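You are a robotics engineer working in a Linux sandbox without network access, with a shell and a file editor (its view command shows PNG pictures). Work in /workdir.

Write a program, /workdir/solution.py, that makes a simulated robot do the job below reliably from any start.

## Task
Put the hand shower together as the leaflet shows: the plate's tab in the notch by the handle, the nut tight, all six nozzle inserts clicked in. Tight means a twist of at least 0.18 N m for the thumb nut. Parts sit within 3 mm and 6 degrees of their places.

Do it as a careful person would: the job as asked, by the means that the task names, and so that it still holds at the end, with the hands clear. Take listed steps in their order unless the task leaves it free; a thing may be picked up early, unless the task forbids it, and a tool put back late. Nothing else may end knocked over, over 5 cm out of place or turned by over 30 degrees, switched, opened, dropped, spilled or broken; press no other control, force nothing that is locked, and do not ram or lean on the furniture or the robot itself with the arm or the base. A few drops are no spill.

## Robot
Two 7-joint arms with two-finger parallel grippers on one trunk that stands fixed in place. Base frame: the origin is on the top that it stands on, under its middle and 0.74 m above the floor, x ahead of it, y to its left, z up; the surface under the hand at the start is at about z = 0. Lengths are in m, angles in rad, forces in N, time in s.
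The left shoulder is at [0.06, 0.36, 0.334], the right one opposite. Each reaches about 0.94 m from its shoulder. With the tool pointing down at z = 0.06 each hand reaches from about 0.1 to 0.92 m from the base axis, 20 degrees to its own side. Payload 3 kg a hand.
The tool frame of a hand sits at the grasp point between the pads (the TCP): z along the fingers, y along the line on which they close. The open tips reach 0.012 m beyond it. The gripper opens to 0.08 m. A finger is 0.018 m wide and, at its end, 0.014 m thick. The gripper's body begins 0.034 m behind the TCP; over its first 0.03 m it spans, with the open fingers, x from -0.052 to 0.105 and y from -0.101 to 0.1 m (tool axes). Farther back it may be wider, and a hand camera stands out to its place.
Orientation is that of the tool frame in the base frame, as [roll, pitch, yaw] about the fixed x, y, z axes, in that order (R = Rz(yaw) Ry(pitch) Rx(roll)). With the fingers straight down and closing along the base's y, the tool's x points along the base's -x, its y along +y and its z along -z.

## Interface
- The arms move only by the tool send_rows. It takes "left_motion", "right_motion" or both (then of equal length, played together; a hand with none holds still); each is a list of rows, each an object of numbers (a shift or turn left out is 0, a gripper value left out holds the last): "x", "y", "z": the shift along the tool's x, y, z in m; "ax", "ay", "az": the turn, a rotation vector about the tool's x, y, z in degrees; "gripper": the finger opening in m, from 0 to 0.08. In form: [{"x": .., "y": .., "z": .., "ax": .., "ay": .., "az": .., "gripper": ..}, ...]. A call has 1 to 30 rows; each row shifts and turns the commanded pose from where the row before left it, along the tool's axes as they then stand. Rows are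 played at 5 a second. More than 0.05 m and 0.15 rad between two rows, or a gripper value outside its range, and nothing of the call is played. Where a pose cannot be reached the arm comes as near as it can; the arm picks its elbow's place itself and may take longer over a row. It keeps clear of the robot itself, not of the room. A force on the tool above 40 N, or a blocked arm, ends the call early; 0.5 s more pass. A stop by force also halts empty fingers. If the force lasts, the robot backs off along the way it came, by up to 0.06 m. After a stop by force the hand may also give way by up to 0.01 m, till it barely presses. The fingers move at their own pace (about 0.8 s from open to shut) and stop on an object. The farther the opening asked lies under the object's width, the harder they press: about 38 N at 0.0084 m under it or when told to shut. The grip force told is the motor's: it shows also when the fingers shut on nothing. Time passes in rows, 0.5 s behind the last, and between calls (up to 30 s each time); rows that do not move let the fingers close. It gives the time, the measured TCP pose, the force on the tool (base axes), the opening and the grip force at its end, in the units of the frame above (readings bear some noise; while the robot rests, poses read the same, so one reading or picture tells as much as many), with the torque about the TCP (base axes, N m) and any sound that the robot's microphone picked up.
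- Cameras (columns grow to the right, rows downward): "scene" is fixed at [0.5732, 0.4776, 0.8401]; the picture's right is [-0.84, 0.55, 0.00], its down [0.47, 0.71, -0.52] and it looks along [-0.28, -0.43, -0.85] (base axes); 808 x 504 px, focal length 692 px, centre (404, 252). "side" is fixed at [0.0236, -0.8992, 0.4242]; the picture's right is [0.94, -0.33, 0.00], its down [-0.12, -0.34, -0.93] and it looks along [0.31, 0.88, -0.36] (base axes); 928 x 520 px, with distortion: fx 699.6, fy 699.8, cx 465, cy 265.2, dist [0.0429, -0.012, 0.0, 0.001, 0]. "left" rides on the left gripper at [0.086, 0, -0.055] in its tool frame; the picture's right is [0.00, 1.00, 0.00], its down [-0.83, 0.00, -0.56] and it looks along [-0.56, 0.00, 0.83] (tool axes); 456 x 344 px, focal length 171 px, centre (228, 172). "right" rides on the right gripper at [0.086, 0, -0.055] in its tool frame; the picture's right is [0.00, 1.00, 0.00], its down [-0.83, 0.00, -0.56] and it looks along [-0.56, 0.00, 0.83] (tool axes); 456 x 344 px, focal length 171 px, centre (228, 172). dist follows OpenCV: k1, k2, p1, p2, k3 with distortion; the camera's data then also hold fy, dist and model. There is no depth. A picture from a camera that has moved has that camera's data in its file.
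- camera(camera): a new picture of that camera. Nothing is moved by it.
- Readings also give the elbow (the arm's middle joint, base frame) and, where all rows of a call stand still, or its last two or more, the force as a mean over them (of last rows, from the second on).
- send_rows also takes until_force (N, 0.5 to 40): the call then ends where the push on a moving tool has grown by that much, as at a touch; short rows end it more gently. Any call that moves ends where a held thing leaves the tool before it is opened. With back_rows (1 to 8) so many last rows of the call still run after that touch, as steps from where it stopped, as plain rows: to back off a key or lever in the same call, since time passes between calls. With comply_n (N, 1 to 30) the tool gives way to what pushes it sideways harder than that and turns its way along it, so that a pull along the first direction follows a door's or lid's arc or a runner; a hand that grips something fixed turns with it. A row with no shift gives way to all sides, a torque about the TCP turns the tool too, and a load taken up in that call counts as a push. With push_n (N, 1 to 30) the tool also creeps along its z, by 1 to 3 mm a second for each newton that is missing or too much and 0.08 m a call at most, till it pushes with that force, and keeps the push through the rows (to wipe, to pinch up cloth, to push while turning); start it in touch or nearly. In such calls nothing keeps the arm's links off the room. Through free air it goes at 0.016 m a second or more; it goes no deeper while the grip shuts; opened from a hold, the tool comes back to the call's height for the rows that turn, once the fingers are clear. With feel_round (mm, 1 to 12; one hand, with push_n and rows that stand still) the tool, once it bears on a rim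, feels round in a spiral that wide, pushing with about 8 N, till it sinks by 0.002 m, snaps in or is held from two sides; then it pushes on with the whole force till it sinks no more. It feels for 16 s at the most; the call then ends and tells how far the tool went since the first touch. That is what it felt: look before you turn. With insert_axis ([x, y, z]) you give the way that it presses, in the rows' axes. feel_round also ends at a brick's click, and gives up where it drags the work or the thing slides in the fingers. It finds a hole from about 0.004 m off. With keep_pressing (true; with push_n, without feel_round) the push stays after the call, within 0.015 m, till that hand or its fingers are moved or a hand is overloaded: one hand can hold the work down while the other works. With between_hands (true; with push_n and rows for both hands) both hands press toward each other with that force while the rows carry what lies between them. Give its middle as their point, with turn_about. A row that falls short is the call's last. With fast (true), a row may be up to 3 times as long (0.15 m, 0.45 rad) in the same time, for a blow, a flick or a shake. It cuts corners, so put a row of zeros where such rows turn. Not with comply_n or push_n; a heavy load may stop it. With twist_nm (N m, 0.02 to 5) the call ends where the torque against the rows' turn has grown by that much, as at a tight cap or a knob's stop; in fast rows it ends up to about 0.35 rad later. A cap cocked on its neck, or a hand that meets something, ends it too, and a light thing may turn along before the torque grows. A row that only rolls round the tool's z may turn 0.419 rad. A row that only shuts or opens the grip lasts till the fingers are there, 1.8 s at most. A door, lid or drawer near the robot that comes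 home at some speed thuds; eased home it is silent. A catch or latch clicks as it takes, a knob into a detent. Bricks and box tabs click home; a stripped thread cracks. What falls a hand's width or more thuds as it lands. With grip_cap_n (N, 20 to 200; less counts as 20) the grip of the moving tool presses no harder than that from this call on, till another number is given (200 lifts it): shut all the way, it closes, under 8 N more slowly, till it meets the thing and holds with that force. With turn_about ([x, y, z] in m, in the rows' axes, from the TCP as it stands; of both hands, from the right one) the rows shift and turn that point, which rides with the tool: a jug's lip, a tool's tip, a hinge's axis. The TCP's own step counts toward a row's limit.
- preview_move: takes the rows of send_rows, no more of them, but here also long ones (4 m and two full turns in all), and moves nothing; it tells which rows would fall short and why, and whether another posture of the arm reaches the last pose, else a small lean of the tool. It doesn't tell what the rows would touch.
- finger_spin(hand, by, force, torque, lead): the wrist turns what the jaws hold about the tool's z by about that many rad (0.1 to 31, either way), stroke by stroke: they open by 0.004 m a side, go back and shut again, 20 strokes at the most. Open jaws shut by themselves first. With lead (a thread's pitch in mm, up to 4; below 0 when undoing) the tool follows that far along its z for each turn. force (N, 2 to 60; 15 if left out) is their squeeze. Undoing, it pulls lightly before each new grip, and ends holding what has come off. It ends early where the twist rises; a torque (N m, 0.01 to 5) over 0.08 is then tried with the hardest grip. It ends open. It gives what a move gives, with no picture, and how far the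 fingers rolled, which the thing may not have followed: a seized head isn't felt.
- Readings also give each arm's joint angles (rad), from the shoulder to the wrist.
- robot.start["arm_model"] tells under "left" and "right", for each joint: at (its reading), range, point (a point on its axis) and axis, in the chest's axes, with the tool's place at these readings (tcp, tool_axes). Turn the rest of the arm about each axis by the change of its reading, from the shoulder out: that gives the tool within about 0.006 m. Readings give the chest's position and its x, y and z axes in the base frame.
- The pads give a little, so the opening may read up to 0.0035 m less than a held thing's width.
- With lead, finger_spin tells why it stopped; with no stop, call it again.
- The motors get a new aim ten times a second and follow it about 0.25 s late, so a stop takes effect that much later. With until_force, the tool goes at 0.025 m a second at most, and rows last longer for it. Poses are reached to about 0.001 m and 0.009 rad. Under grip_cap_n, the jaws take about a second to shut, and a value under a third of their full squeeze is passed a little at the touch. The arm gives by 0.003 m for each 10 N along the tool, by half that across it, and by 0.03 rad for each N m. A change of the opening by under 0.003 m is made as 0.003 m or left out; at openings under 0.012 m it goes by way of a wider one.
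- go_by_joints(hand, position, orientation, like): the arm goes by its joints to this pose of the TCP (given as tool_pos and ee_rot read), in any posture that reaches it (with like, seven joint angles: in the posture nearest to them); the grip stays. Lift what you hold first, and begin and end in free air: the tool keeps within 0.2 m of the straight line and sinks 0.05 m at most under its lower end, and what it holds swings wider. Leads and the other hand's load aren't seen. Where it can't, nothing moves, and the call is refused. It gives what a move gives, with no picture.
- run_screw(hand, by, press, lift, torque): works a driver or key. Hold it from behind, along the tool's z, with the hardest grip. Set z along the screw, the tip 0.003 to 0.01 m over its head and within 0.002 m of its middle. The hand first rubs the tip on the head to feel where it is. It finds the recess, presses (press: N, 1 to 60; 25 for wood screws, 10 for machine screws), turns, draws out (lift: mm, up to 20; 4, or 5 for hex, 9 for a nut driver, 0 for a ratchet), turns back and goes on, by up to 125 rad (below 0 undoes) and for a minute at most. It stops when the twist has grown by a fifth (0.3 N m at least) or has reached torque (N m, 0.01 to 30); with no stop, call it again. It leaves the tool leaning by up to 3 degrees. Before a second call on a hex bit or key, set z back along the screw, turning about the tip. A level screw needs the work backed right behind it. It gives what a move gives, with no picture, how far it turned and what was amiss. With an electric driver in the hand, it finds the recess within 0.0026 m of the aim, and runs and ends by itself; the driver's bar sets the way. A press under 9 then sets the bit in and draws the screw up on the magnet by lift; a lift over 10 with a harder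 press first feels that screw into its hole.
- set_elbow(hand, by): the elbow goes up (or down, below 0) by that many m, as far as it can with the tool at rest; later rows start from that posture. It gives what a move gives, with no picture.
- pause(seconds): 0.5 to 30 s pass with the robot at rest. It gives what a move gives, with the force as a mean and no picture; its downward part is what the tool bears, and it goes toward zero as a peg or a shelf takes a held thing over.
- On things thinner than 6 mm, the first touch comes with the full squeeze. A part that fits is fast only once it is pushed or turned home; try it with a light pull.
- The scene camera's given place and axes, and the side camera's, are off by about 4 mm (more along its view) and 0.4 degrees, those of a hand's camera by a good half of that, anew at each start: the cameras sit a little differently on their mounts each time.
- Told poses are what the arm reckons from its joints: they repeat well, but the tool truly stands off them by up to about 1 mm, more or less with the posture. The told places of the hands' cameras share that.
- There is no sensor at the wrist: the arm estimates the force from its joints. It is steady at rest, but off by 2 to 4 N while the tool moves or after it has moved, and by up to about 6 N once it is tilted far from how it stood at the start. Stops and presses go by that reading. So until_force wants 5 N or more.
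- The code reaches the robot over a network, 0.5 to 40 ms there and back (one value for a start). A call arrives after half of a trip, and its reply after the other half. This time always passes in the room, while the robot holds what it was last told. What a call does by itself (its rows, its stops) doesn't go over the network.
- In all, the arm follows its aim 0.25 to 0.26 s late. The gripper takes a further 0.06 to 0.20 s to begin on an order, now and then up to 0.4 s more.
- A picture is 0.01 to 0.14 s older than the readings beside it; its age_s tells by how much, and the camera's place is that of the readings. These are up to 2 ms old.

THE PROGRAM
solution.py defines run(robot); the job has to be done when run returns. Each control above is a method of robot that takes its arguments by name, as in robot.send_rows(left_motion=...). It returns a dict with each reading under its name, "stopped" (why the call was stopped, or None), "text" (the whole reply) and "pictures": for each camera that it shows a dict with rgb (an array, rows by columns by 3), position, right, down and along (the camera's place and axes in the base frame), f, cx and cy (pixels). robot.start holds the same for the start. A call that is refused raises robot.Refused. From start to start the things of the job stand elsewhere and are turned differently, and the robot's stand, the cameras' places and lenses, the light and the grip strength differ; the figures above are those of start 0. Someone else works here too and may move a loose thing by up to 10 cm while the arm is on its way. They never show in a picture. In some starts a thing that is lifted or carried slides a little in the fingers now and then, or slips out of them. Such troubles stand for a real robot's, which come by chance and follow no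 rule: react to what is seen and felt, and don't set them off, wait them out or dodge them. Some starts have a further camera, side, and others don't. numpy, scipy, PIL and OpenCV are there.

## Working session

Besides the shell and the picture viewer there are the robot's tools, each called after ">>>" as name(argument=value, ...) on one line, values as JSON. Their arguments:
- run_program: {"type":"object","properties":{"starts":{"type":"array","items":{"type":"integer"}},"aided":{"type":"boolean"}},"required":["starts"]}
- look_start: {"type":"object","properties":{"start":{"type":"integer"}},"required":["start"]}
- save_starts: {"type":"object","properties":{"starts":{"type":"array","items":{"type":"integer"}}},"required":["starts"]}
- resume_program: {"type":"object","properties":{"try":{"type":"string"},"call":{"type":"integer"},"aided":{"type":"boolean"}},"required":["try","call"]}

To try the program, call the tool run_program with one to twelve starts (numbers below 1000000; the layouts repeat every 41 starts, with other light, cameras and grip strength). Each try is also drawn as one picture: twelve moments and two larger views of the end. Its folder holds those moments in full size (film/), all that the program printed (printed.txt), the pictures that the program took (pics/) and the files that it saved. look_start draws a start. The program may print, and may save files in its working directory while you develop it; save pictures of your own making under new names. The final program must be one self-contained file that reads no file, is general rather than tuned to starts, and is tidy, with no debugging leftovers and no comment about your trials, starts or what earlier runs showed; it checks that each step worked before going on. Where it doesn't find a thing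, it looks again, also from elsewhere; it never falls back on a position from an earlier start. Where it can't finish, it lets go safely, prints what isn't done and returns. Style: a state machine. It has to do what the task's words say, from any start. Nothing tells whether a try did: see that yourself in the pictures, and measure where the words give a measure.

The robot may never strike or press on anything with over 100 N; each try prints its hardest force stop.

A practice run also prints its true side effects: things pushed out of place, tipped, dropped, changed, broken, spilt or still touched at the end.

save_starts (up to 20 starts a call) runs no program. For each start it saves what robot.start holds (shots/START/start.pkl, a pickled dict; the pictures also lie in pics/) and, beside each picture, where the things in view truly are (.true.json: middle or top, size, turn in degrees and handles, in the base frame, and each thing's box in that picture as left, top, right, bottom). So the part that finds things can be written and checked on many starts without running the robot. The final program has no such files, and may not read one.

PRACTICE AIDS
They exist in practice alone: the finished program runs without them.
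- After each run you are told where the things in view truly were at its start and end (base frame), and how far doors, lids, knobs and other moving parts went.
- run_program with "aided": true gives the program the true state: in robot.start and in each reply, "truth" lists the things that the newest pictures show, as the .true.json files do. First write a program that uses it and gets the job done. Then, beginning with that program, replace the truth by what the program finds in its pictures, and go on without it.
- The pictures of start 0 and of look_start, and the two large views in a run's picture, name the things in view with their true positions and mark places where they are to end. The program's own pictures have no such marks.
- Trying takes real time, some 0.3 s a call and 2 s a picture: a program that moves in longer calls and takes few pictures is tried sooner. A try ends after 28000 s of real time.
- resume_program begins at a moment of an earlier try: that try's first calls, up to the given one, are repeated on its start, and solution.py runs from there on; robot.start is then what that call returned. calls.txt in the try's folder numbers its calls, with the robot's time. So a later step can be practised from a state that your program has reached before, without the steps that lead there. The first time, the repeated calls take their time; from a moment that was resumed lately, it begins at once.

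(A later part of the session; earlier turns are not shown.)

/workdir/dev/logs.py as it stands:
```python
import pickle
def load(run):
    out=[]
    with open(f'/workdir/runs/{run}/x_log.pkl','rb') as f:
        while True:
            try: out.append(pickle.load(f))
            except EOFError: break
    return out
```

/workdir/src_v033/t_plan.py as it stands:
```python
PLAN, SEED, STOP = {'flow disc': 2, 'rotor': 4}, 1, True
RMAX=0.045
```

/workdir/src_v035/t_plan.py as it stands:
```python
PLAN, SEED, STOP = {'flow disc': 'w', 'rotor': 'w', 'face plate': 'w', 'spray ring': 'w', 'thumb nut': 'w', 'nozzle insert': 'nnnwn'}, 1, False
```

```bash
cd /workdir; sed -n 1,380p src/d_job.py
```

```text
# ----------------------------------------------------------------------------------------- job

HEADINGS = np.radians(np.arange(0, 360, 15))
LEANS = np.radians([0, 10, 18, 25, 30])
TURNING_LEANS = np.radians([-25, 52])       # the farthest that the hand can lean either way on the table
WORK_SPOT = np.array([0.30, 0.11, 0.0])     # both arms reach the head and its handle here
MEETING = np.array([0.33, 0.0, 0.19])       # where a part passes from hand to hand
PARKING = {'left': np.array([0.40, 0.42, 0.33]), 'right': np.array([0.36, -0.60, 0.33])}
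SURVEY_SPOTS = {'left': [(0.33, 0.28), (0.27, 0.1), (0.27, -0.07), (0.27, -0.24)],
                'right': [(0.33, 0.2), (0.29, 0.03), (0.28, -0.14), (0.33, -0.31), (0.3, -0.5)]}
NUT_PITCH, NUT_TURNS = 0.00125, 5.6
NUT_TORQUE = 0.3

# How the load sits in the hand: its foot in the tool frame, its yaw from the heading, the hand's lean.
Hold = namedtuple('Hold', 'point yaw lean')


def grasp_pose(part, point, heading, lean=0.0):
    """The tool pose that holds a part standing at point; with no part, the fingertips end just over point."""
    hold, depth = (part.hold, 0.016) if part else (0.013, 0.004)
    tips = 0.012 * (np.cos(lean) - 1) + 0.009 * abs(np.sin(lean))
    return point + (hold + tips) * UP - depth * np.sin(lean) * ray(heading), pointing_down(heading, lean)


def grasp_route(part, point):
    """For a heading and a lean: the pose to look from, one just short of the grasp, and the grasp."""
    def route(choice):
        heading, lean = choice
        grasp = grasp_pose(part, point, heading, lean)
        return [(clear_of(grasp), pointing_down(heading, 0.5 * lean)), backed(grasp, 0.03), grasp]
    return route


def view_pose(point, heading, height, slant):
    """The upright tool pose at this height whose camera sees point at this slant from straight down."""
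    axes, camera_height = pointing_down(heading), height - CAMERA[2]
    camera = at_height(point, camera_height) + slant * (camera_height - point[2]) * ray(heading)
    return camera - axes @ CAMERA, axes


class Job:
    """The state machine. A state is a method that returns the next state. If it raises a Setback
    instead, the hand draws back and the state is entered again."""

    MOST_SETBACKS = 15      # for one part

    def __init__(self, robot):
        readings = dict(robot.start)
        self.left, self.right = Arm(robot, 'left', readings), Arm(robot, 'right', readings)
        self.arm = self.right       # the arm at work
        self.to_fit = [DISC, ROTOR, PLATE, RING, NUT] + [INSERT] * 6
        self.empty_holes = list(range(6))
        self.places = {part: [] for part in self.to_fit}    # where loose parts were last seen
        self.strays = []            # points near which a dropped part may lie
        self.lost_at = WORK_SPOT    # where the hand was when it had the part no more
        self.head = None            # the axis of the body's head, and its handle's direction
        self.leaflet = None
        self.board = None           # in which the inserts stand
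        self.in_hand = None         # the load's place in the tool frame
        self.nut_turns = 0.0
        self.secured = False        # whether the present nut is tight, or the insert has clicked
        self.misses = 0             # failed tries to grasp a stray, or to get the load down
        self.setbacks = 0
        self.random = np.random.default_rng(0)

    def run(self):
        state = self.start
        while state:
            try:
                state = state()
            except Setback as setback:
                self.set_back(f'{state.__name__}: {setback}')
                self.attempt(self.arm.draw_back)
            if state and self.setbacks > self.MOST_SETBACKS:
                state = self.give_up

    def set_back(self, reason):
        print(reason)
        self.setbacks += 1

    @property
    def part(self):
        return self.to_fit[0]

    # -- states

    def start(self):
        for arm in (self.left, self.right):
            point, axes = arm.pose
            height = max(point[2], 0.32)
            arm.move((at_height(point, height), axes), 0.005)
            arm.move((np.array([min(point[0], 0.36), point[1], height]), axes), 0.005)
        self.hand_work_to(self.left)
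        return self.survey_table

    def survey_table(self):
        views = self.survey([DISC, ROTOR, PLATE, RING])
        self.leaflet = find_leaflet(views) or self.leaflet
        self.head = next(iter(scan(views, BODY_SHAPE)), self.head)
        if not (self.head and self.leaflet):
            raise Setback('the shower body or the leaflet is not in sight')
        return self.calibrate_left

    def calibrate_left(self):
        if not self.search(PLATE):
            return self.survey_table
        self.places[PLATE] = [self.calibrate(PLATE.shape, self.places[PLATE].pop())]
        return self.pick

    def pick(self):
        part = self.part
        if part is NUT and not self.places[NUT]:
            return self.fetch_nut
        if part is NUT and not self.right.gripping:
            return self.hold_handle
        self.hand_work_to(self.right if part is INSERT else self.left)
        if not self.search(part):
            return self.fetch_stray
        grasps = self.upright_grasps()
        if not grasps:
            return self.fetch_nut if part is NUT else self.lift_out
        return self.take(grasps, then=self.put_in_hole if part is INSERT else self.put_on_stud)

    def lift_out(self):
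        """Take a part that has to go elsewhere first, with the hand and the lean that reach it."""
        part = self.part
        if not self.search(part):
            return self.fetch_stray
        for arm in (self.arm, self.other_arm):
            self.hand_work_to(arm).open(part.width + 0.02)
            self.prepare(leave_out=part)
            for lean in np.roll(LEANS, -self.setbacks):
                grasps = self.ranked(grasp_route(part, self.places[part][0].point), product(HEADINGS, (lean, -lean)))
                if grasps:
                    return self.take(grasps, then=self.set_down)
        raise OutOfReach(f'the {part.name} is out of reach')

    def fetch_stray(self):
        """Take up a dropped part and bring it to a free spot. If it lies on its side or head there,
        it is taken with the hand leaning one way, to be set down leaning the other."""
        part = self.part
        self.hand_work_to(self.right if part in (NUT, INSERT) else self.left).open(part.width + 0.008)
        views, lie = self.find_stray()
        if not lie:
            return self.check
        place, free = Place(at_height(lie.middle, 0), 0.0), apart(lie.middle, self.free_spot()) < 0.05
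        if lie.tilt < 0.2 and lie.floor < 0.004 and part is INSERT:
            route = grasp_route(part, place.point)
            grasps = self.ranked(route, product(HEADINGS, [0.0]))
            if grasps:
                self.grasp(route(self.enter(route, options=grasps)), place)
                return self.put_in_hole
        elif lie.tilt < 0.2 and lie.floor < 0.004:
            self.places[part] = scan(views, part.shape)
            if self.places[part]:
                return self.pick
        leans = TURNING_LEANS if free and part is not PLATE else np.array([-1, 1]) * min(lie.tilt, 0.5) * (part is PLATE)
        self.grasp(self.go_over_stray(lie, leans), place, within=0.01)
        self.set_back(f'the {part.name} lay tilted by {np.degrees(lie.tilt):.0f} degrees')
        turned = free and abs(self.in_hand.lean) > 0.1
        self.in_hand = self.in_hand._replace(lean=turned * (TURNING_LEANS.sum() - self.in_hand.lean))
        return self.set_down_stray

    def turn_over(self):
        """Pass a part that is upside down to the other hand, which takes it from the opposite side."""
        part, (foot, _, lean) = self.part, self.in_hand
        giver, taker = (self.left, self.right) if self.left.load else (self.right, self.left)
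        if not giver.load:
            self.hand_work_to(self.other_arm)
            return self.check
        heading = bearing(taker.planner.shoulder - giver.planner.shoulder)

        def offer(roll):
            axes = pointing_down(heading, np.pi / 2) @ turn(2, roll) @ turn(1, lean)
            return MEETING - axes @ foot, axes

        def grip(roll):
            return MEETING + (part.hold - part.height) * ray(heading), pointing_down(heading + np.pi, np.pi / 2) @ turn(2, roll)

        self.arm = taker
        taker.draw_back()
        taker.open(part.width + 0.02)
        self.prepare()
        roll = self.enter(lambda roll: [backed(grip(roll), 0.1)], np.radians([45, -45]))
        self.arm = giver
        self.prepare()
        self.enter(lambda roll: [offer(roll)], [roll])
        taker.move(backed(grip(roll), 0.03))
        taken = not taker.feel(grip(roll)) and taker.shut(part.width)
        (giver if taken else taker).open(part.width + 0.02)
        self.attempt(lambda: taker.move(backed(grip(roll), 0.1), 0.005))
        if not taken:
            raise Setback(f'the {taker.hand} hand does not get the {part.name}')
        taker.load, self.in_hand = part, Hold(np.array([0, 0, part.hold]), 0.0, 0.0)
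        self.attempt(self.park)
        self.arm = taker
        self.set_back(f'the {part.name} lay upside down')
        return self.set_down

    def set_down(self):
        if not self.arm.load:
            return self.check
        place = self.lay_down()
        if self.part is INSERT:
            return self.fetch_stray
        self.places[self.part].insert(0, place)
        return self.pick

    def set_down_stray(self):
        if self.arm.load:
            self.lay_down()
        return self.fetch_stray

    def put_on_stud(self):
        arm, part = self.arm, self.part
        if not arm.load:
            return self.check
        if self.misses >= 2:
            return self.set_down
        seat = self.line_up()
        if part is NUT:
            seat, self.nut_turns = raised(seat, NUT_TURNS * NUT_PITCH), 0.0
        self.lower_to(seat, 0.0025 if part is NUT else 0.009)
        if part is NUT:
            return self.screw_down
        arm.let_go()
        return self.check

    def check(self):
        """Look whether the present part sits where it belongs."""
        part, self.lost_at = self.part, self.arm.pose[0]
        view = self.attempt(lambda: self.find_head(self.head_shape(with_part=True)))
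        if not view or view.match(part.fitted or part.shape.marks[:1], self.seat_point(), self.head.yaw, 0.9).min() < 0.65:
            self.set_back(f'the {part.name} is not in its place')
            self.strays = []
            return self.fetch_stray
        if part in (NUT, INSERT) and not self.secured:
            return self.grip_again if part is NUT else self.press_home
        print(f'{part.name} fitted')
        self.to_fit.pop(0)
        self.setbacks, self.secured = 0, False
        if part is INSERT:
            self.empty_holes.pop(0)
        return self.finish if not self.to_fit else self.slide_body if part is RING else self.pick

    def slide_body(self):
        """Draw the body by its ring to where both arms reach it; the handle trails behind."""
        arm = self.hand_work_to(self.left)
        self.find_head()
        spot = np.array([WORK_SPOT[0], np.clip(self.head.point[1] + 0.08, WORK_SPOT[1], 0.27), 0])

        def route(heading):
            grip, end = (grasp_pose(RING, at_height(point, RING.seat), heading) for point in (self.head.point, spot))
            return [view_pose(self.head.point, heading, 0.14, 0.2), raised(grip, 0.04), grip, end, raised(end, 0.04)]

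        arm.open(RING.width + 0.02)
        self.prepare(leave_out='head')
        heading = self.enter(route, HEADINGS)
        self.see_head()
        _, above, grip, end, _ = route(heading)
        arm.move(above, 0.001)
        if arm.feel(grip) or not arm.shut(RING.width):
            raise Setback('no grip on the spray ring')
        arm.play(arm.rows_to([end], 0.008))
        self.head = Place(at_height(arm.pose[0], 0), self.head.yaw)
        arm.let_go()
        return self.calibrate_right

    def calibrate_right(self):
        self.hand_work_to(self.right)
        self.find_head()
        self.head = self.calibrate(self.head_shape(), self.head)
        return self.pick

    def fetch_nut(self):
        """The right hand brings the nut to where the left can take it."""
        self.hand_work_to(self.right)
        self.survey([NUT, INSERT])
        return self.lift_out

    def hold_handle(self):
        arm = self.hand_work_to(self.right)
        self.find_head()
        point, along = self.head

        def route(choice):
            side, lean = choice
            grip = at_height(point + 0.165 * ray(along), 0.022), pointing_down(along + side * np.pi, lean if side else -lean)
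            return [(clear_of(grip), grip[1]), backed(grip, 0.04), grip]

        arm.open(0.055)
        self.prepare(leave_out='head', also=[Post(point, 0.125, 0.085, 0.4)])
        grips = self.ranked(route, [(side, lean) for side in (0, 1) for lean in (0.45, 0.52, 0.6, 0.9, 1.0)])
        if not grips:
            self.set_back('the handle is out of reach')
            return self.slide_body
        self.prepare(leave_out='head')
        _, near, grip = route(self.enter(route, options=grips))
        arm.move(near)
        if arm.feel(grip) or not arm.shut(HANDLE_WIDTH):
            raise Setback('no grip on the handle')
        self.arm = self.left
        return self.pick

    def screw_down(self):
        """Turn the nut stroke by stroke in a light grip, till it bears the twist of a firm one."""
        arm = self.arm
        if not arm.is_down:
            return self.put_on_stud
        arm.load, start = None, arm.pose
        while self.nut_turns < 2 * NUT_TURNS:
            if not arm.shut(NUT.width, 20):
                raise Setback('the thumb nut is not between the fingers')
            sink = NUT_PITCH / 15 if arm.pose[0][2] > NUT.seat + NUT.hold + 0.001 else 0
            resisted = arm.play([{'az': 24, 'z': sink}] * 6, twist_nm=0.2)['stopped']
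            self.roll_back(start)
            if resisted or self.nut_turns > NUT_TURNS + 0.4:
                if all(self.bears_twist(start, rows) for rows in (25, 8, 8)):
                    if self.nut_turns < NUT_TURNS - 1.2:
                        raise Setback('the thumb nut jams')
                    self.secured = True
                    arm.let_go()
                    return self.check
        self.nut_turns = NUT_TURNS
        raise Setback('the thumb nut does not get tight')

    def put_in_hole(self):
        arm = self.arm
        if not arm.load:
            return self.check
        if self.misses >= 2:
            return self.set_down
        seat = self.line_up()
        self.lower_to(seat, 0.0065)
        arm.press(22)
        arm.let_go()
        self.secured = arm.clicked
        return self.check

    def press_home(self):
        """Press with shut fingers on an insert that is in its hole, but has not clicked."""
        arm = self.arm
        arm.open(0.004)
        self.prepare(leave_out='head')
        heading = self.enter(self.fit_route(), self.fit_headings())
        self.see_head()
        top = self.seat_point() + (INSERT.height + 0.012) * UP, pointing_down(heading)
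        arm.move(raised(top, 0.015), 0.0006)
        arm.feel(raised(top, -0.002), 8)
        arm.press(24)
        arm.draw_back()
        if not arm.clicked:
            raise Setback('the insert does not click')
        self.secured = True
        return self.check

    def grip_again(self):
        """Take hold of a nut that is on the stud, but not yet tight."""
        arm, part = self.arm, self.part
        arm.open(part.width + 0.009)
        self.prepare(leave_out='head')
        heading = self.enter(self.fit_route(), self.fit_headings())
        self.see_head()
        grip = raised(grasp_pose(part, self.seat_point(), heading), 0.004)
        arm.move(raised(grip, 0.03), 0.0006)
        if arm.feel(grip) or not arm.shut(part.width):
            raise Setback(f'no grip on the {part.name}')
        return self.screw_down

    def finish(self):
        self.park()
        print('The hand shower is put together.')

    def give_up(self):
        if self.arm.load:
            self.attempt(self.lay_down)
        if self.arm.load:
            self.attempt(lambda: self.arm.feel((at_height(self.arm.pose[0], 0.016), self.arm.pose[1]), 6))
```

```bash
cd /workdir; sed -n 380,740p src/d_job.py
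```

```text
            self.attempt(lambda: self.arm.feel((at_height(self.arm.pose[0], 0.016), self.arm.pose[1]), 6))
        for self.arm in (self.arm, self.other_arm):
            self.attempt(self.arm.let_go)
            self.attempt(self.park)
        print('Not done:', ', '.join(part.name for part in self.to_fit) or 'parking the arms')

    # -- moving

    @property
    def other_arm(self):
        return self.right if self.arm is self.left else self.left

    @staticmethod
    def attempt(action):
        try:
            return action()
        except Setback as setback:
            print(setback)

    def hand_work_to(self, arm):
        if arm is not self.arm:
            self.park()
            self.arm = arm
        arm.draw_back()
        return arm

    def roll_back(self, start):
        """Open from the nut and roll back to the start of the stroke, which is counted."""
        angle = gap(start, self.arm.pose)[1]
        self.arm.play([{'gripper': NUT.width + 0.009}] + [{'az': -np.degrees(angle) / 7}] * 7)
        self.nut_turns += angle / (2 * np.pi)

    def bears_twist(self, start, rows):
        """Whether the nut, firmly gripped and slowly turned, stops the hand within so many rows."""
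        stopped = self.arm.shut(NUT.width, 30) and self.arm.play([{'az': 2}] * rows, twist_nm=NUT_TORQUE)['stopped']
        self.roll_back(start)
        return stopped

    def body_solids(self):
        if not self.head:
            return []
        point, yaw = self.head
        return [Post(point, 0.056, 0, 0.035 if PLATE in self.to_fit else 0.05), Post(point, 0.017, 0, 0.06),
                Box(at_height(point + 0.13 * ray(yaw), 0.016), (0.075, 0.014, 0.016), turn(2, yaw))]

    def filled_holes(self):
        point, yaw = self.head
        return [point + HOLE_CIRCLE * ray(yaw + angle) for angle in HOLE_ANGLES[:6 - len(self.empty_holes)]]

    def known_inserts(self):
        """Columns round the inserts that are fitted or wait their turn."""
        return [Post(point, 0.013, -1, 1) for point in self.filled_holes() + [place.point for place in self.places[INSERT]]]

    def head_solids(self):
        """The body in more detail, with the parts that are fitted to it, all a little smaller than they are."""
        point = self.head.point
        fitted = [(part, point) for part in (DISC, ROTOR, PLATE, RING, NUT) if part not in self.to_fit]
        fitted += [(INSERT, hole) for hole in self.filled_holes()]
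        solids = [Post(point, 0.005, 0, 0.056), Post(point, 0.05, 0, 0.012), Post(point, 0.056, 0, 0.035, 0.0505)]
        solids += [post for part, axis in fitted for post in posts(part, at_height(axis, part.seat))]
        return [post._replace(radius=post.radius - 0.002, top=post.top - 0.001) for post in solids] + self.body_solids()[-1:]

    def loose_solids(self, leave_out=None):
        """The parts that wait their turn, and the inserts' board."""
        solids = [post for part, places in self.places.items() if part is not leave_out
                  for place in places for post in posts(part, place.point)]
        return solids + [self.board] if self.board and leave_out is not INSERT else solids

    def room_solids(self):
        return FIXTURES + [leaflet_box(self.leaflet)] + self.other_arm.planner.base

    def prepare(self, leave_out=None, also=()):
        """Tell the planner of the arm at work what is in the way now."""
        arm, other = self.arm, self.other_arm
        obstacles = self.room_solids() + self.loose_solids(leave_out) + list(also)
        if leave_out != 'head':
            obstacles += self.body_solids()
        centres, radii = other.planner.balls(other.q[None])
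        arm.planner.obstacles, arm.planner.other_arm = obstacles, (centres[0], radii)
        arm.planner.opening, arm.planner.load_radius = arm.width, arm.load.radius if arm.load else 0

    def ranked(self, route, choices):
        """(cost, choice, first posture) for the choices whose route the arm can follow."""
        choices = list(choices)
        found = self.arm.planner.rank([route(choice) for choice in choices], self.arm.q)
        return [(cost, choices[k], q) for k, (cost, q) in found.items()]

    def enter(self, route, choices=None, options=None):
        """Travel to the start of the easiest route; after setbacks, others get their turn."""
        options = options or self.ranked(route, choices)
        chance = self.random.uniform(0, 0.3 * min(self.setbacks, 5), len(options))
        for k in np.argsort([option[0] for option in options] + chance)[:4]:
            _, choice, q = options[k]
            first, *rest = route(choice)
            try:
                self.arm.travel(first, q)
            except OutOfReach:
                continue
            if not rest or self.arm.reaches(rest):
                return choice
        raise OutOfReach(f'the {self.arm.hand} arm finds no way there')

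    def park(self):
        self.prepare()
        self.enter(lambda heading: [(PARKING[self.arm.hand], pointing_down(heading))], HEADINGS)

    def upright_grasps(self):
        """The ways to take the part from straight above. The plate has to end with its tab at the handle."""
        part, place = self.part, self.places[self.part][0]
        self.arm.open(part.width + 0.02)
        self.prepare(leave_out=part)
        grasps = self.ranked(grasp_route(part, place.point), [(heading, 0.0) for heading in HEADINGS])
        if part is not PLATE or not grasps:
            return grasps
        self.prepare(leave_out='head')
        turned = [heading + self.head.yaw - place.yaw for _, (heading, _), _ in grasps]
        onward = self.arm.planner.rank([self.fit_route()(heading) for heading in turned], self.arm.q)
        return [(grasps[k][0] + cost, *grasps[k][1:]) for k, (cost, _) in onward.items()]

    def fit_route(self):
        """For a heading: the pose to look at the head from, and the way down to the part's seat."""
        def route(heading):
            seat = grasp_pose(self.part, self.seat_point(), heading)
            look = view_pose(self.head.point, heading, *((0.18, 0.1) if self.part is PLATE else (0.15, 0.15)))
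            poses = [look, raised(seat, 0.065 - self.part.seat), seat]
            if self.part is NUT:
                poses += [(seat[0], pointing_down(heading + swing)) for swing in (0.5, -0.6, -1.8, -3.0)]
            return poses
        return route

    def fit_headings(self):
        """The plate's tab has to meet the notch; by an insert, the fingers have room only along the rim."""
        if self.part is PLATE:
            return [self.head.yaw - self.in_hand.yaw]
        if self.part is INSERT:
            return self.head.yaw + HOLE_ANGLES[self.empty_holes[0]] + np.array([0, np.pi])
        return HEADINGS

    def take(self, grasps, then):
        """Grasp the present part after a close look at it, and lift it; gives the state to go on with."""
        arm, part, expected = self.arm, self.part, self.places[self.part][0]
        self.prepare(leave_out=part)
        choice = self.enter(grasp_route(part, expected.point), options=grasps)
        view = arm.look()
        place = sight(view, part.shape, expected, 0.025)
        if not place:
            self.places[part].pop(0)
            raise Setback(f'the {part.name} is no longer there')
        self.places[part][0] = place
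        if apart(place.point, expected.point) > 0.012:
            raise Setback(f'the {part.name} has moved')
        self.grasp(grasp_route(part, place.point)(choice), place)
        self.places[part].pop(0)
        upside_down = part is NUT and view.pit(place.point + part.height * UP) > 0.08
        return self.turn_over if upside_down else then

    def go_over_stray(self, lie, leans):
        """Travel to the best route that takes a dropped part: across its level diameter, deep between
        the pads and in their middle, as far as there is room. Gives that route."""
        self.prepare(leave_out='head', also=self.head_solids())
        yaws = [lie.yaw] if np.sin(lie.tilt) > 0.25 else HEADINGS
        ways = [[(yaw + k * np.pi, leans[k]) for yaw in yaws for k in (0, 1)], list(product(HEADINGS, [0.0]))]
        shifts = 0, 0.006, 0.009 + 0.3 * self.part.width / 2
        self.misses += 1
        for choices, shift, depth in product(ways[self.misses % 3 == 0:], shifts, (0.009, 0.004, 0.001)):
            def route(choice):
                foot = at_height(lie.middle + shift * ray(choice[0]), max(lie.middle[2] - depth, lie.floor, 0))
                return grasp_route(None, foot)(choice)

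            with suppress(OutOfReach):
                return route(self.enter(route, choices))
        raise OutOfReach(f'there is no room for the fingers by the {self.part.name}')

    def grasp(self, route, place, within=0.0025):
        arm, part, (_, near, grasp) = self.arm, self.part, route
        heading, lean = heading_and_lean(grasp[1])
        arm.move(near, 0.0006)
        arm.feel(grasp)
        point, axes = arm.pose
        if gap(arm.pose, grasp)[0] > within:
            raise Setback(f'the fingers do not get round the {part.name}')
        if not arm.shut(part.width):
            raise Setback(f'no grip on the {part.name}: the fingers are {arm.width:.3f} apart')
        arm.load, arm.clicked, self.misses = part, False, 0
        self.in_hand = Hold((place.point - point) @ axes * (1, 0, 1), place.yaw - heading, lean)
        self.attempt(arm.lift)

    def free_spot(self):
        """A spot on the table that is easy to reach, with room all round."""
        self.prepare()
        near = WORK_SPOT + (0.08, 0.08, 0)
        spots = grid(near, 0.16, 0.02)
        room = np.min([obstacle.distance(spots + 0.005 * UP) for obstacle in self.arm.planner.obstacles], axis=0)
        return spots[np.argmax(np.minimum(room, self.part.radius + 0.06) - 0.1 * np.linalg.norm(spots - near, axis=1))]

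    def lay_down(self):
        """Put the load on the free spot; gives its place there."""
        arm, spot = self.arm, self.free_spot()
        route = grasp_route(None, spot)
        heading, lean = self.enter(route, [(heading, self.in_hand.lean) for heading in HEADINGS])
        down = grasp_pose(None, spot, heading, lean)
        arm.move(raised(down, 0.028))
        arm.feel(raised(down, 0.001), 6)
        self.strays = [spot]
        arm.let_go()
        return Place(spot, heading + self.in_hand.yaw)

    def line_up(self):
        """Bring the load just over its seat after a look at the head; gives the tool's pose at the seat."""
        arm, part = self.arm, self.part
        self.prepare(leave_out='head')
        heading = self.enter(self.fit_route(), self.fit_headings())
        yaw_before = self.head.yaw
        self.see_head()
        axes = pointing_down(heading + self.head.yaw - yaw_before)
        seat = self.seat_point() - axes @ self.in_hand.point, axes
        arm.move(raised(seat, 0.072 - part.seat))
        arm.move(raised(seat, part.entry + 0.009 - part.seat), 0.0003)
        return seat

    def lower_to(self, seat, within):
        """Lower the load to its seat; where it catches on the way, feel round for the opening."""
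        arm = self.arm
        for attempt in range(3):
            if attempt < 2:
                arm.feel(raised(seat, -0.003), 8)
            else:
                arm.play([{}] * 3, push_n=8, feel_round=3)
            if arm.clicked or arm.pose[0][2] < seat[0][2] + within:
                return
        self.misses += 1
        raise Setback(f'the {self.part.name} does not go down')

    # -- looking

    def head_shape(self, with_part=False):
        """How the head looks now, or once the present part is in its place."""
        if PLATE in self.to_fit[with_part:]:
            return BODY_SHAPE
        return plate_shape(0.04, self.empty_holes[with_part and self.part is INSERT:], HANDLE)

    def seat_point(self):
        point = at_height(self.head.point, self.part.seat)
        if self.part is INSERT:
            return point + HOLE_CIRCLE * ray(self.head.yaw + HOLE_ANGLES[self.empty_holes[0]])
        return point

    def look_at(self, point, height, slant, headings=HEADINGS):
        self.prepare()
        self.enter(lambda heading: [view_pose(point, heading, height, slant)], headings)
        return self.arm.look()

    def looks_at(self, point, height, slant, heading_sets, most):
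        """Views of a point, one for each set of headings that is in reach."""
        views = []
        for headings in heading_sets:
            if len(views) < most:
                with suppress(OutOfReach):
                    views.append(self.look_at(point, height, slant, headings))
        return views

    def looks_round(self, point, height):
        """Views of a point from two to four sides; close to the arm's base, from higher and farther out."""
        outward = ray(bearing(point - self.arm.planner.shoulder))
        for out in (0, 0.04, 0.08):
            views = self.looks_at(point + out * outward, height + out, 0.55, HEADINGS.reshape(4, -1)[:, :4], most=4)
            if len(views) > 1:
                return views
        return []

    def survey(self, parts=(), spots=None):
        """Look over this arm's side of the table; after setbacks, from other places and directions."""
        views, spread = [], min(self.setbacks, 3)
        for spot in spots or SURVEY_SPOTS[self.arm.hand]:
            spot = at_height(spot[:2] + spread * self.random.uniform(-0.025, 0.025, 2), 0)
            across = np.pi / 2 + spread * self.random.uniform(-0.3, 0.3) + np.array([0, np.pi, 0.4, np.pi - 0.4])
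            views += self.looks_at(spot, 0.22, 0.1 if self.arm.load is PLATE else 0.4, [across, HEADINGS], most=1)
        for part in parts:
            self.places[part] = scan(views, part.shape, INSERT_FOOT * (part is INSERT), self.to_fit.count(part),
                                     keep_off=self.body_solids())
        if len(self.places[INSERT]) >= 5:
            self.board = find_board(self.places[INSERT])
        return views

    def search(self, part):
        """Whether the part's place is known, after a new survey if need be."""
        if not self.places[part]:
            self.survey([part])
        if not self.places[part]:
            self.set_back(f'the {part.name} is not in sight')
        return bool(self.places[part])

    def find_stray(self):
        """Views of the dropped part from all round, and how it lies: on the table, the board or the head."""
        part, found = self.part, []
        if not self.strays:
            bases = [Post(arm.planner.shoulder, 0.12, 0, 0.1) for arm in (self.left, self.right)]
            known = self.room_solids() + bases + self.body_solids() + self.known_inserts()
            points = [place.point for place in scan(self.survey(), blob(part), most=3, keep_off=known)]
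            self.strays = sorted([point for point in points if apart(point, self.head.point) > 0.06] + [self.head.point],
                                 key=lambda point: apart(point, self.lost_at))
        while self.strays and not any(lie.score > 0.8 for _, lie in found):
            near, reach = self.strays.pop(0), 0.03
            if apart(near, self.head.point) <= 0.06:
                self.attempt(self.find_head)
                near, reach = self.head.point, 0.075
            views = self.looks_round(near, 0.045 + reach + part.radius)
            if views:
                solids = self.head_solids() + self.loose_solids()
                found.append((views, how_it_lies(views, part, near, reach, solids, keep_off=self.known_inserts())))
        views, lie = max(found, key=lambda fit: fit[1].score, default=([], None))
        self.strays = [at_height(lie.middle, 0)] if lie and lie.score > 0.68 else []
        return views, lie if self.strays else None

    def see_head(self):
        """Measure the head from where the hand is; if it has moved, plans for its old place are void."""
        head = sight(self.arm.look(), self.head_shape(), self.head, 0.015)
        if not head:
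            self.find_head()
            raise Setback('the shower head has moved')
        self.head = head

    def find_head(self, *other_shapes):
        """Look at the head from close by, after a search if it is not where it was; gives the view."""
        shapes = [*other_shapes, self.head_shape()]
        nearby = [self.head.point + (0, y, 0) for y in (-0.09, 0, 0.09)]
        for spots in (None, nearby, SURVEY_SPOTS[self.arm.hand]):
            if spots:
                views = self.survey(spots=spots)
                self.head = next((place for shape in shapes for place in scan(views, shape)), self.head)
            view = self.look_at(self.head.point, *((0.18, 0.1) if self.arm.load is PLATE else (0.14, 0.2)))
            for shape in shapes:
                head = sight(view, shape, self.head, 0.015)
                if head:
                    self.head = head
                    return view
        raise Setback('the shower head is not in sight')

    def calibrate(self, shape, place):
        """Find how the camera sits on the hand from views all round the face plate; gives its place."""
        arm, views = self.arm, []
        for heading, height in ((np.pi, 0.25), (1.0, 0.12), (np.pi, 0.1), (-1.0, 0.12)):
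            views.append(self.look_at(place.point, height, 0.25, heading + np.array([0, -0.3, 0.3, -0.6, 0.6])))
            seen = sight(views[-1], shape, place, 0.02)
            if not seen:
                raise Setback('the face plate is no longer there')
            arm.mount, place = fit_mount(views, shape, [place] * (len(views) - 1) + [seen])
        return place


def run(robot):
    Job(robot).run()
```

```bash
cd /workdir; ls runs | tail -30; cat src/t_stress.py; cat src/t_plan.py; cat dev/show.sh; N=70 bash dev/show.sh $(ls -d runs/037*49* | head -1 | xargs basename) 2>&1 | cut -c1-220 | head -90
```

```text
033_start31
033_start32
033_start33
033_start34
033_start35
033_start36
034_start30
034_start37
034_start38
034_start39
035_start71
035_start72
035_start74
035_start76
035_start77
035_start78
035_start79
035_start80
035_start81
035_start82
035_start84
035_start86
036_start30
036_start45
036_start50
036_start78
037_start46
037_start47
037_start48
037_start49


def tamper(job):
    rng = np.random.default_rng(int(abs(job.left.pose[0][0]) * 1e4) + SEED)
    todo = {p: list(k) for p, k in PLAN.items()}
    for name in ('put_on_stud', 'put_in_hole'):
        def state(real=getattr(job, name)):
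            arm, part = job.arm, job.part
            fresh = job.setbacks == 0 or todo.get(part.name) and part is not INSERT
            if arm.load and todo.get(part.name) and fresh:
                kind = todo[part.name].pop(0)
                job.setbacks = 0
                here = arm.pose[0]
                if kind == 'f':
                    return job.turn_over
                if kind == 'h':      # on or by the head
                    spot = job.head.point + (rng.uniform(0.02, 0.085) + 0.04 * (part is PLATE)) * ray(rng.uniform(-3.14, 3.14))
                elif kind == 'n':    # near where it was taken
                    spot = here + rng.uniform(0, 0.07) * ray(rng.uniform(-3.14, 3.14))
                else:                # on the way
                    spot = here + rng.uniform(0.2, 0.8) * (job.head.point - here) + rng.uniform(0, 0.05) * ray(rng.uniform(-3.14, 3.14))
                spot = at_height(spot, rng.uniform(0.095, 0.15))
                job.prepare()
                try:
                    job.enter(lambda h: [(spot, pointing_down(h))], HEADINGS)
                except OutOfReach:
                    pass
                log(f'#### drop {kind} of {part.name} at {arm.pose[0].round(3)} head {job.head.point.round(3)}')
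                arm.load = None
                step = rng.normal(0, 0.006, 2) * (kind != 'h')
                arm.play([{'gripper': part.width + 0.012, 'x': step[0], 'y': step[1]}] + [{'x': step[0], 'y': step[1]}] * 2 + [{}] * 2)
            elif not any(todo.values()) and arm.load and STOP:
                return None
            return real()
        state.__name__ = name
        setattr(job, name, state)


def run(robot):
    global JOB
    install(robot)
    JOB = Job(robot)
    tamper(JOB)
    JOB.run()
PLAN, SEED, STOP = {'flow disc': 'h', 'rotor': 'h', 'spray ring': 'h', 'thumb nut': 'h', 'nozzle insert': 'hhh'}, 3, False
for r in "$@"; do echo "-- $r"; grep -E "^>>|LIE|####" runs/$r/x_dev.txt | grep -vE "lay tilted|not in its place|LIE grasp" | sed 's/reach 0.0/r/; s/score //; s/nozzle //; s/ yaw -*[0-9]*//; s/ at \[[^]]*\]//; s/head \[.*//; s/from head/h/; s/the fingers are//; s/  */ /g' | cut -c1-120 | uniq | head -${N:-40}; done
-- 037_start49
#### drop h of flow disc 
 LIE 14+4 blue r3 0.91 tilt 0 | true off [ 0 -1 1] tilt 180 h 113
>> flow disc fitted
#### drop h of rotor 
 LIE 29+4 orange r75 0.85 tilt 90 | true off [ 1 1 -2] tilt 158 h 38
>> fetch_stray: no grip on the rotor: 0.024 apart
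 LIE 34+4 orange r75 0.88 tilt 90 | true off [ 1 1 -1] tilt 158 h 38
>> fetch_stray: the fingers do not get round the rotor
 LIE 39+4 orange r75 0.85 tilt 90 | true off [ 1 0 -1] tilt 158 h 38
>> set_down_stray: the rotor left the fingers
 LIE 44+4 orange r75 0.52 tilt 90 | true off [201 347 -35] tilt 180 h 389
 LIE 54+4 orange r75 0.52 tilt 90 | true off [208 334 -33] tilt 180 h 388
 LIE 58+4 orange r3 0.62 tilt 90 | true off [ 89 455 2] tilt 180 h 388
 LIE 67+4 orange r3 0.59 tilt 90 | true off [ 82 456 2] tilt 180 h 389
 LIE 72+4 orange r75 0.51 tilt 90 | true off [192 345 -36] tilt 180 h 389
 LIE 76+4 orange r3 0.86 tilt 0 | true off [ 1 -1 1] tilt 180 h 389
 LIE 80+4 orange r3 0.90 tilt 0 | true off [1 0 0] tilt 180 h 438
>> put_on_stud: the rotor left the fingers
 LIE 90+4 orange r3 0.92 tilt 0 | true off [1 0 0] tilt 0 h 188
>> rotor fitted
>> put_on_stud: the face plate left the fingers
 LIE 104+4 white r3 0.77 tilt 20 | true off [ 1 -5 -7] tilt 23 h 82
 LIE 108+3 white r3 0.79 tilt 20 | true off [ 1 -4 -6] tilt 23 h 82
 LIE 111+4 white r3 0.76 tilt 23 | true off [ 3 -6 -6] tilt 23 h 82
 LIE 116+4 white r75 0.77 tilt 18 | true off [ 2 -3 -4] tilt 23 h 82
>> fetch_stray: no grip on the face plate: 0.000 apart
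 LIE 120+4 white r3 0.77 tilt 37 | true off [11 -8 -9] tilt 22 h 88
>> fetch_stray: the fingers do not get round the face plate
 LIE 124+4 white r3 0.74 tilt 14 | true off [ 2 -3 -1] tilt 22 h 88
>> fetch_stray: the fingers do not get round the face plate
 LIE 128+4 white r3 0.74 tilt 15 | true off [-3 -4 -7] tilt 22 h 89
>> fetch_stray: the fingers do not get round the face plate
 LIE 132+4 white r3 0.76 tilt 17 | true off [-1 -2 -7] tilt 22 h 89
>> fetch_stray: the fingers do not get round the face plate
 LIE 136+4 white r3 0.77 tilt 32 | true off [10 -5 -7] tilt 21 h 90
>> fetch_stray: no grip on the face plate: 0.009 apart
 LIE 140+4 white r3 0.77 tilt 12 | true off [ 1 -5 -1] tilt 17 h 106
>> the face plate left the fingers
 LIE 144+4 white r3 0.89 tilt 0 | true off [ 1 -4 -6] tilt 0 h 111
>> face plate fitted
#### drop h of spray ring 
 LIE 159+4 dark r75 0.75 tilt 0 | true off [1 0 1] tilt 0 h 34
 LIE 163+4 dark r3 0.66 tilt 90 | true off [-144 135 24] tilt 0 h 34
 LIE 167+4 dark r3 0.84 tilt 0 | true off [ 1 0 -1] tilt 0 h 440
>> spray ring fitted
>> set_down: the thumb nut left the fingers
 LIE 192+4 thing r3 0.88 tilt 0 | true off [-1 -1 1] tilt 0 h 140
#### drop h of thumb nut 
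 LIE 205+4 thing r75 0.68 tilt 90 | true off [-28 65 3] tilt 16 h 33
 LIE 209+4 thing r3 0.66 tilt 90 | true off [-40 44 3] tilt 16 h 33
 LIE 213+4 thing r3 0.61 tilt 90 | true off [422 294 33] tilt 16 h 33
>> the right arm finds no way there
 LIE 218+4 thing r75 0.67 tilt 86 | true off [-41 32 3] tilt 16 h 33
 LIE 229+4 thing r75 0.68 tilt 88 | true off [47 -2 4] tilt 16 h 33
 LIE 233+4 thing r3 0.59 tilt 90 | true off [-151 567 19] tilt 16 h 33
 LIE 237+4 thing r3 0.60 tilt 90 | true off [-86 640 19] tilt 16 h 33
 LIE 241+4 thing r3 0.57 tilt 90 | true off [-149 635 19] tilt 16 h 33
 LIE 251+4 thing r3 0.59 tilt 90 | true off [-152 627 18] tilt 16 h 32
 LIE 255+4 thing r3 0.58 tilt 90 | true off [-149 563 19] tilt 16 h 32
 LIE 259+4 thing r3 0.59 tilt 90 | true off [-126 521 19] tilt 16 h 32
 LIE 264+4 thing r75 0.66 tilt 76 | true off [53 10 2] tilt 16 h 32
 LIE 274+4 thing r75 0.68 tilt 90 | true off [53 6 4] tilt 16 h 33
 LIE 278+4 thing r3 0.61 tilt 0 | true off [ 20 217 13] tilt 16 h 33
 LIE 282+3 thing r3 0.72 tilt 90 | true off [275 99 33] tilt 16 h 33
 LIE 286+2 thing r3 0.78 tilt 90 | true off [-223 592 32] tilt 16 h 33
>> fetch_stray: there is no room for the fingers by the thumb nut
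 LIE 289+2 thing r3 0.79 tilt 90 | true off [-220 585 33] tilt 16 h 33
>> fetch_stray: there is no room for the fingers by the thumb nut
 LIE 292+2 thing r3 0.79 tilt 90 | true off [-221 585 33] tilt 16 h 33
>> fetch_stray: there is no room for the fingers by the thumb nut
```

```bash
cd /workdir; cat src/z_dev.py; cat dev/k9.py
```

```text
# ---- development hooks
import sys, pickle, time, inspect, traceback, builtins
np.set_printoptions(precision=4, suppress=True, linewidth=200)
COUNT = [0]
LAST = {}
HOVER_LOOK = True


def log(*a):
    with open('x_dev.txt', 'a') as f:
        builtins.print(*a, file=f)


def print(*a):
    log('>>', *a)
    if 'fitted' not in str(a[0]) and not ('PLAN' in globals() and 'Not done' not in str(a[0])):
        builtins.print(*a)


def install(robot):
    real_camera = robot.camera

    def look(self):
        reply = real_camera(camera=self.hand)
        picture = reply['pictures'][self.hand]
        stack = [f.function for f in inspect.stack()[1:6] if f.function not in ('look_at', 'see_head')]
        e = dict(n=COUNT[0], hand=self.hand, pic=picture, pose=self.pose, width=self.width, stack=stack, q=self.q,
                 truth=reply.get('truth'), load=self.load and self.load.name, t=self.readings['t'], in_hand=JOB.in_hand and tuple(JOB.in_hand),
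                 part=JOB.to_fit[0].name if JOB.to_fit else None, left=len(JOB.to_fit), mount=self.mount, head=JOB.head and tuple(JOB.head), empty=list(JOB.empty_holes))
        with open('x_log.pkl', 'ab') as f:
            pickle.dump(e, f)
        log(f'      look {COUNT[0]} {stack[:2]} t={self.readings["t"]}')
        COUNT[0] += 1
        LAST['truth'] = reply.get('truth')
        if self.load and reply.get('truth') and JOB.in_hand:
            p, R = self.pose
            near = [t for t in reply['truth'] if t['name'] == self.load.name and t['centre'][2] > 0.045 and apart(t['centre'], p) < .02]
            for t in near:
                foot = np.array(t['centre']) - self.load.height / 2 * UP - (self.load is PLATE) * .0035 * ray(np.radians(t['yaw']))
                d = ((foot - p) @ R - JOB.in_hand.point) * 1e3
                dy = np.degrees(wrap(np.radians(t['yaw']) - heading_and_lean(R)[0] - JOB.in_hand.yaw)) * (self.load is PLATE)
                log('      SLID' if max(abs(d).max(), abs(dy), t['tilt']) > 1.8 else '      in hand', self.load.name, d.round(1), 'tilt', t['tilt'], 'dyaw', round(dy, 1), 'w', self.width)
        return View(picture, self.mount, self.load)
    Arm.look = look
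    real_call = Arm.call

    def call(self, control, **arguments):
        before = self.readings.get('text')
        try:
            return real_call(self, control, **arguments)
        except OutOfReach as e:
            log('      refused', control, str(e)[:50], self.hand, 'from', self.q.round(2), 'to', (np.array(arguments.get('like', 0)) * JOINT_SIGNS[self.hand]).round(2), self.pose[0], np.round(arguments.get('position', 0), 3), 'load', self.load and self.load.name)
            raise
        finally:
            text = self.readings.get('text') or ''
            if self.planner.obstacles:
                centres, radii = self.planner.balls(self.q[None])
                gaps = [(o.distance(centres) - radii).min() for o in self.planner.obstacles[:9]]
                if min(gaps) < 0.012 or self.planner.slack(self.q[None]).min() < -0.1:
                    log('      close', self.hand, control, int(np.argmin(gaps)), round(min(gaps), 3), self.q.round(2))
            if text is not before:
                notes = [l for l in text.split('\n') if l and not l.startswith(('left_', 'right_', 'chest', 't:', 'left joints', 'right joints', 'stops so far'))]
                special = {k: v for k, v in arguments.items() if k in ('until_force', 'push_n', 'feel_round')}
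                if notes or special:
                    log('      note', self.hand, control, special, self.readings['t'], self.pose[0], self.readings[self.hand + '_force'], 'w', self.width, [n[:230] for n in notes])
    Arm.call = call
    real_match = View.match

    def match(self, marks, points, yaws=0.0, unseen=0.4):
        r = real_match(self, marks, points, yaws, unseen)
        if unseen == 0.9 and sys._getframe(1).f_code.co_name == 'check':
            log('      CHECK', JOB.part.name, r.round(2))
        return r
    View.match = match
    global how_it_lies
    real_lies = how_it_lies

    def how_it_lies(views, part, near, reach, *more, **k):
        look = part.look
        lie = real_lies(views, part, near, reach, *more, **k)
        ts = sorted([t for t in LAST.get('truth') or [] if t['name'] == part.name], key=lambda t: apart(t['centre'], lie.middle))
        t = ts and ts[0]
        log(f'   LIE {COUNT[0] - len(views)}+{len(views)} {look} reach {reach} score {lie.score:.2f} at', (lie.middle * 1e3).round().astype(int), f'tilt {np.degrees(lie.tilt):.0f} yaw {np.degrees(lie.yaw):.0f}',
            t and f"| true off {((np.array(t['centre']) - lie.middle) * 1e3).round().astype(int)} tilt {t['tilt']} from head {apart(t['centre'], JOB.head.point) * 1e3:.0f}")
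        with open('x_lies.pkl', 'ab') as f:
            pickle.dump(dict(n=COUNT[0] - len(views), count=len(views), part=part.name, look=look, near=near, reach=reach, to_fit=[p.name for p in JOB.to_fit]), f)
        return lie
    real_over = Job.go_over_stray

    def go_over_stray(self, lie, leans):
        route = real_over(self, lie, leans)
        p, R = route[-1]
        h, l = np.degrees(heading_and_lean(R))
        log(f'   LIE grasp heading {h:.0f} lean {l:.0f} off', ((p - lie.middle) @ R * 1e3).round(), f'radial {np.degrees(bearing(lie.middle - self.head.point)):.0f}')
        return route
    Job.go_over_stray = go_over_stray
    real_line_up = Job.line_up

    def line_up(self):
        seat = real_line_up(self)
        log('      seat', seat[0])
        if HOVER_LOOK:
            self.arm.look()
        return seat
    Job.line_up = line_up
    for name in ('start survey_table calibrate_left pick lift_out fetch_stray turn_over set_down set_down_stray put_on_stud check slide_body calibrate_right fetch_nut '
                 'hold_handle screw_down put_in_hole press_home grip_again finish give_up').split():
        def wrap_state(f, name=name):
            def g(self):
                log(f'== {name} {self.to_fit[0].name if self.to_fit else ""} t={self.left.readings["t"]} cpu={time.process_time():.0f} turns={self.nut_turns:.2f}')
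                return f(self)
            g.__name__ = name
            return g
        if hasattr(Job, name):
            setattr(Job, name, wrap_state(getattr(Job, name)))


def run(robot):
    global JOB
    if not hasattr(Job, 'installed'):
        install(robot)
        Job.installed = True
    JOB = Job(robot)
    JOB.run()
from h4 import *
from dataclasses import replace
def fill(self,look,rims):
    px=self.project(rims[...,:16,:]);c=px.mean(-2,keepdims=True);d=px-c;d/=np.linalg.norm(d,axis=-1,keepdims=True)+1e-9
    f=lambda p:map_coordinates(self.light,np.moveaxis(p,-1,0)[::-1],order=1,mode='nearest')
    return ramp(np.abs(f(px+W*d)-f(px-W*d)),0.02,HI).mean(-1)
def one(a):
    global W,HI
    run,n,W,HI=a
    View.fill=fill
    L=logs.load(run);G=L[n:n+4];e=G[0]
    J=Job.__new__(Job); J.head=Place(*e['head']); J.to_fit=ALL[-7:]; J.empty_holes=e['empty'];J.board=None;J.places={INSERT:[]}
    V=[View(g['pic'],g['mount']) for g in G]
    lie=how_it_lies(V,replace(NUT,rims=rims((.016,.004),(.012,-.0055))),J.head.point,.06,J.head_solids(),[Post(J.head.point,.024,0,1),Post(J.head.point,1,-1,.04)])
    t=[t for g in G for t in g['truth'] if t['name']=='thumb nut']
    return f"{run} {W} {HI} {lie.score:.2f} tilt {np.degrees(lie.tilt):.0f} r {apart(lie.middle,J.head.point)*1e3:.0f} "+(str(((np.array(t[0]['centre'])-lie.middle)*1e3).round()) if t else '')
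from multiprocessing import Pool
with Pool(os.cpu_count()) as P:
    for r in P.imap(one,[(r,n,lo,hi) for lo,hi in((1.5,.12),(2.5,.2)) for r,n in(('037_start46',88),('037_start46',114),('037_start49',205),('037_start49',229),('036_start50',55))]): print(r)
```

```bash
cd /workdir; cp -r src src_v037; cat dev/h4.py; nproc; cd dev; timeout 500 python3 k9.py
```

```text
import sys,os,pickle,glob; sys.path.insert(0,'/workdir/dev')
os.environ['OMP_NUM_THREADS']='1'
import logs,time
exec(compile(''.join(open(f'/workdir/src/{f}.py').read() for f in ('a_motion','b_vision','c_arm','d_job')),'sol','exec'))
np.set_printoptions(precision=2,suppress=True,linewidth=200)
PARTS={p.name:p for p in(DISC,ROTOR,PLATE,RING,NUT,INSERT)}
ALL=[DISC, ROTOR, PLATE, RING, NUT] + [INSERT] * 6
def collect(runs):
    C=[]
    for run in runs:
        if not os.path.exists(f'/workdir/runs/{run}/x_lies.pkl'): continue
        L=logs.load(run);f=open(f'/workdir/runs/{run}/x_lies.pkl','rb');R=[]
        while True:
            try:R.append(pickle.load(f))
            except EOFError:break
        ins=list({tuple(np.round(t['centre'],3)) for e in L for t in e['truth'] or [] if t['name']=='nozzle insert' and abs(t['centre'][2]-.015)<.001 and t['tilt']<2})
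        seen=set()
        for r in R:
            G=L[r['n']:r['n']+r['count']]
            ts={tuple(np.round(t['centre'],3)):t for g in G for t in g['truth'] or [] if t['name']==r['part']}
            standing=[np.array(c) for c in ts if c in ins]
            ts=sorted([t for c,t in ts.items() if c not in ins and not(abs(c[2]-.041)<.001 and t['tilt']<2) and apart(c,r['near'])<r['reach']+.01],key=lambda t:apart(t['centre'],r['near']))
            key=(r['reach'],tuple(np.round(ts[0]['centre'],2)),round(ts[0]['tilt']/10)) if ts else (r['reach'],tuple(np.round(r['near']*15)))
            if key not in seen: C.append((run,G,ts,r,ins,standing))
            seen.add(key)
    return C
def one(case):
    run,G,ts,r,ins,standing=case; e=G[0]; part=PARTS[e['part']]
    J=Job.__new__(Job); J.head=Place(*e['head']); J.to_fit=ALL[-e['left']:]; J.empty_holes=e['empty']; J.board=find_board([Place(np.array(p),0) for p in ins]) if len(ins)>3 else None
    J.places={INSERT:[Place(at_height(c+[.002,.002,0],.006),0) for c in standing]}
    S=J.head_solids()+J.loose_solids()
    V=[View(g['pic'],g['mount']) for g in G]
    looks={part.look:J.known_inserts()}
    #: looks={'dark':[Post(J.head.point,.032,0,.053)],part.look:[Post(J.head.point,.054,0,.2)]}
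    out=[]
    for look,k in looks.items():
        lie=how_it_lies(V,part,r['near'],r['reach'],S,k)
        axis=turn(2,lie.yaw)@turn(1,lie.tilt)@UP
        mid=lie.middle+axis*{INSERT:-.004,PLATE:-.0065}.get(part,0)
        s=f"{run[:3]}_{run[9:]} {e['n']:3d}+{len(G)} {look} r{r['reach']*1e3:.0f} {lie.score:.2f} tilt {np.degrees(lie.tilt):3.0f}"
        if ts:
            t=min(ts,key=lambda t:apart(t['centre'],mid));tc=np.array(t['centre'])
            s+=f" | true tilt {t['tilt']:3.0f} head {apart(tc,J.head.point)*1e3:3.0f} z {tc[2]*1e3:2.0f} off {((tc-mid)*1e3).round().astype(int)}"
        else: s+=f" | ghost head {apart(mid,J.head.point)*1e3:3.0f}"
        out.append(s)
    return '\n'.join(out)
if __name__=='__main__':
    from multiprocessing import Pool
    C=collect(sorted(os.path.basename(r) for r in glob.glob('/workdir/runs/'+sys.argv[1]) if os.path.exists(r+'/x_log.pkl')))
    C=[c for c in C if len(sys.argv)<3 or sys.argv[2] in c[1][0]["part"]]
    with Pool(os.cpu_count()) as P:
        for r in P.imap(one,C): print(r,flush=True)
2
037_start46 1.5 0.12 0.83 tilt 3 r 31 [0. 2. 1.]
037_start46 1.5 0.12 0.83 tilt 5 r 31 [0. 2. 1.]
037_start49 1.5 0.12 0.88 tilt 10 r 32 [-1.  1. -1.]
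037_start49 1.5 0.12 0.86 tilt 18 r 34 [ 0. -1.  0.]
036_start50 1.5 0.12 0.96 tilt 1 r 53 [0. 1. 1.]
037_start46 2.5 0.2 0.86 tilt 90 r 24 [ 30.  26. -11.]
037_start46 2.5 0.2 0.83 tilt 66 r 30 [ 23. -26.  -1.]
037_start49 2.5 0.2 0.92 tilt 90 r 24 [ 10.  55. -13.]
037_start49 2.5 0.2 0.81 tilt 90 r 28 [32. 14. -5.]
036_start50 2.5 0.2 0.93 tilt 0 r 54 [ 0. -0.  1.]
```

```bash
cd /workdir; python3 dev/k8.py grey,white,slate 037_start46:88,90 037_start49:205,207 2>&1 | tail -2; cat dev/k8.py | head -30
```

```text
import sys; sys.path.insert(0,'/workdir/dev')
from vis import *
from PIL import Image
rows=[]
for a in sys.argv[2:]:
  run,ns=a.split(':');L=logs.load(run);row=[]
  for n in map(int,ns.split(',')):
    e=L[n];v=View(e['pic'],e['mount']);px=v.project(at_height(e['head'][0],.04)).astype(int);r=90
    cut=lambda im:np.pad(im,((160,160),(160,160),(0,0)))[px[1]+160-r:px[1]+160+r,px[0]+160-r:px[0]+160+r]
    row+=[cut(v.picture['rgb']),cut((np.stack([v.looks[k] for k in sys.argv[1].split(',')],-1)*255).astype(np.uint8))]
  rows.append(np.hstack(row))
Image.fromarray(np.vstack(rows)).save('/workdir/dev/m.png')
```

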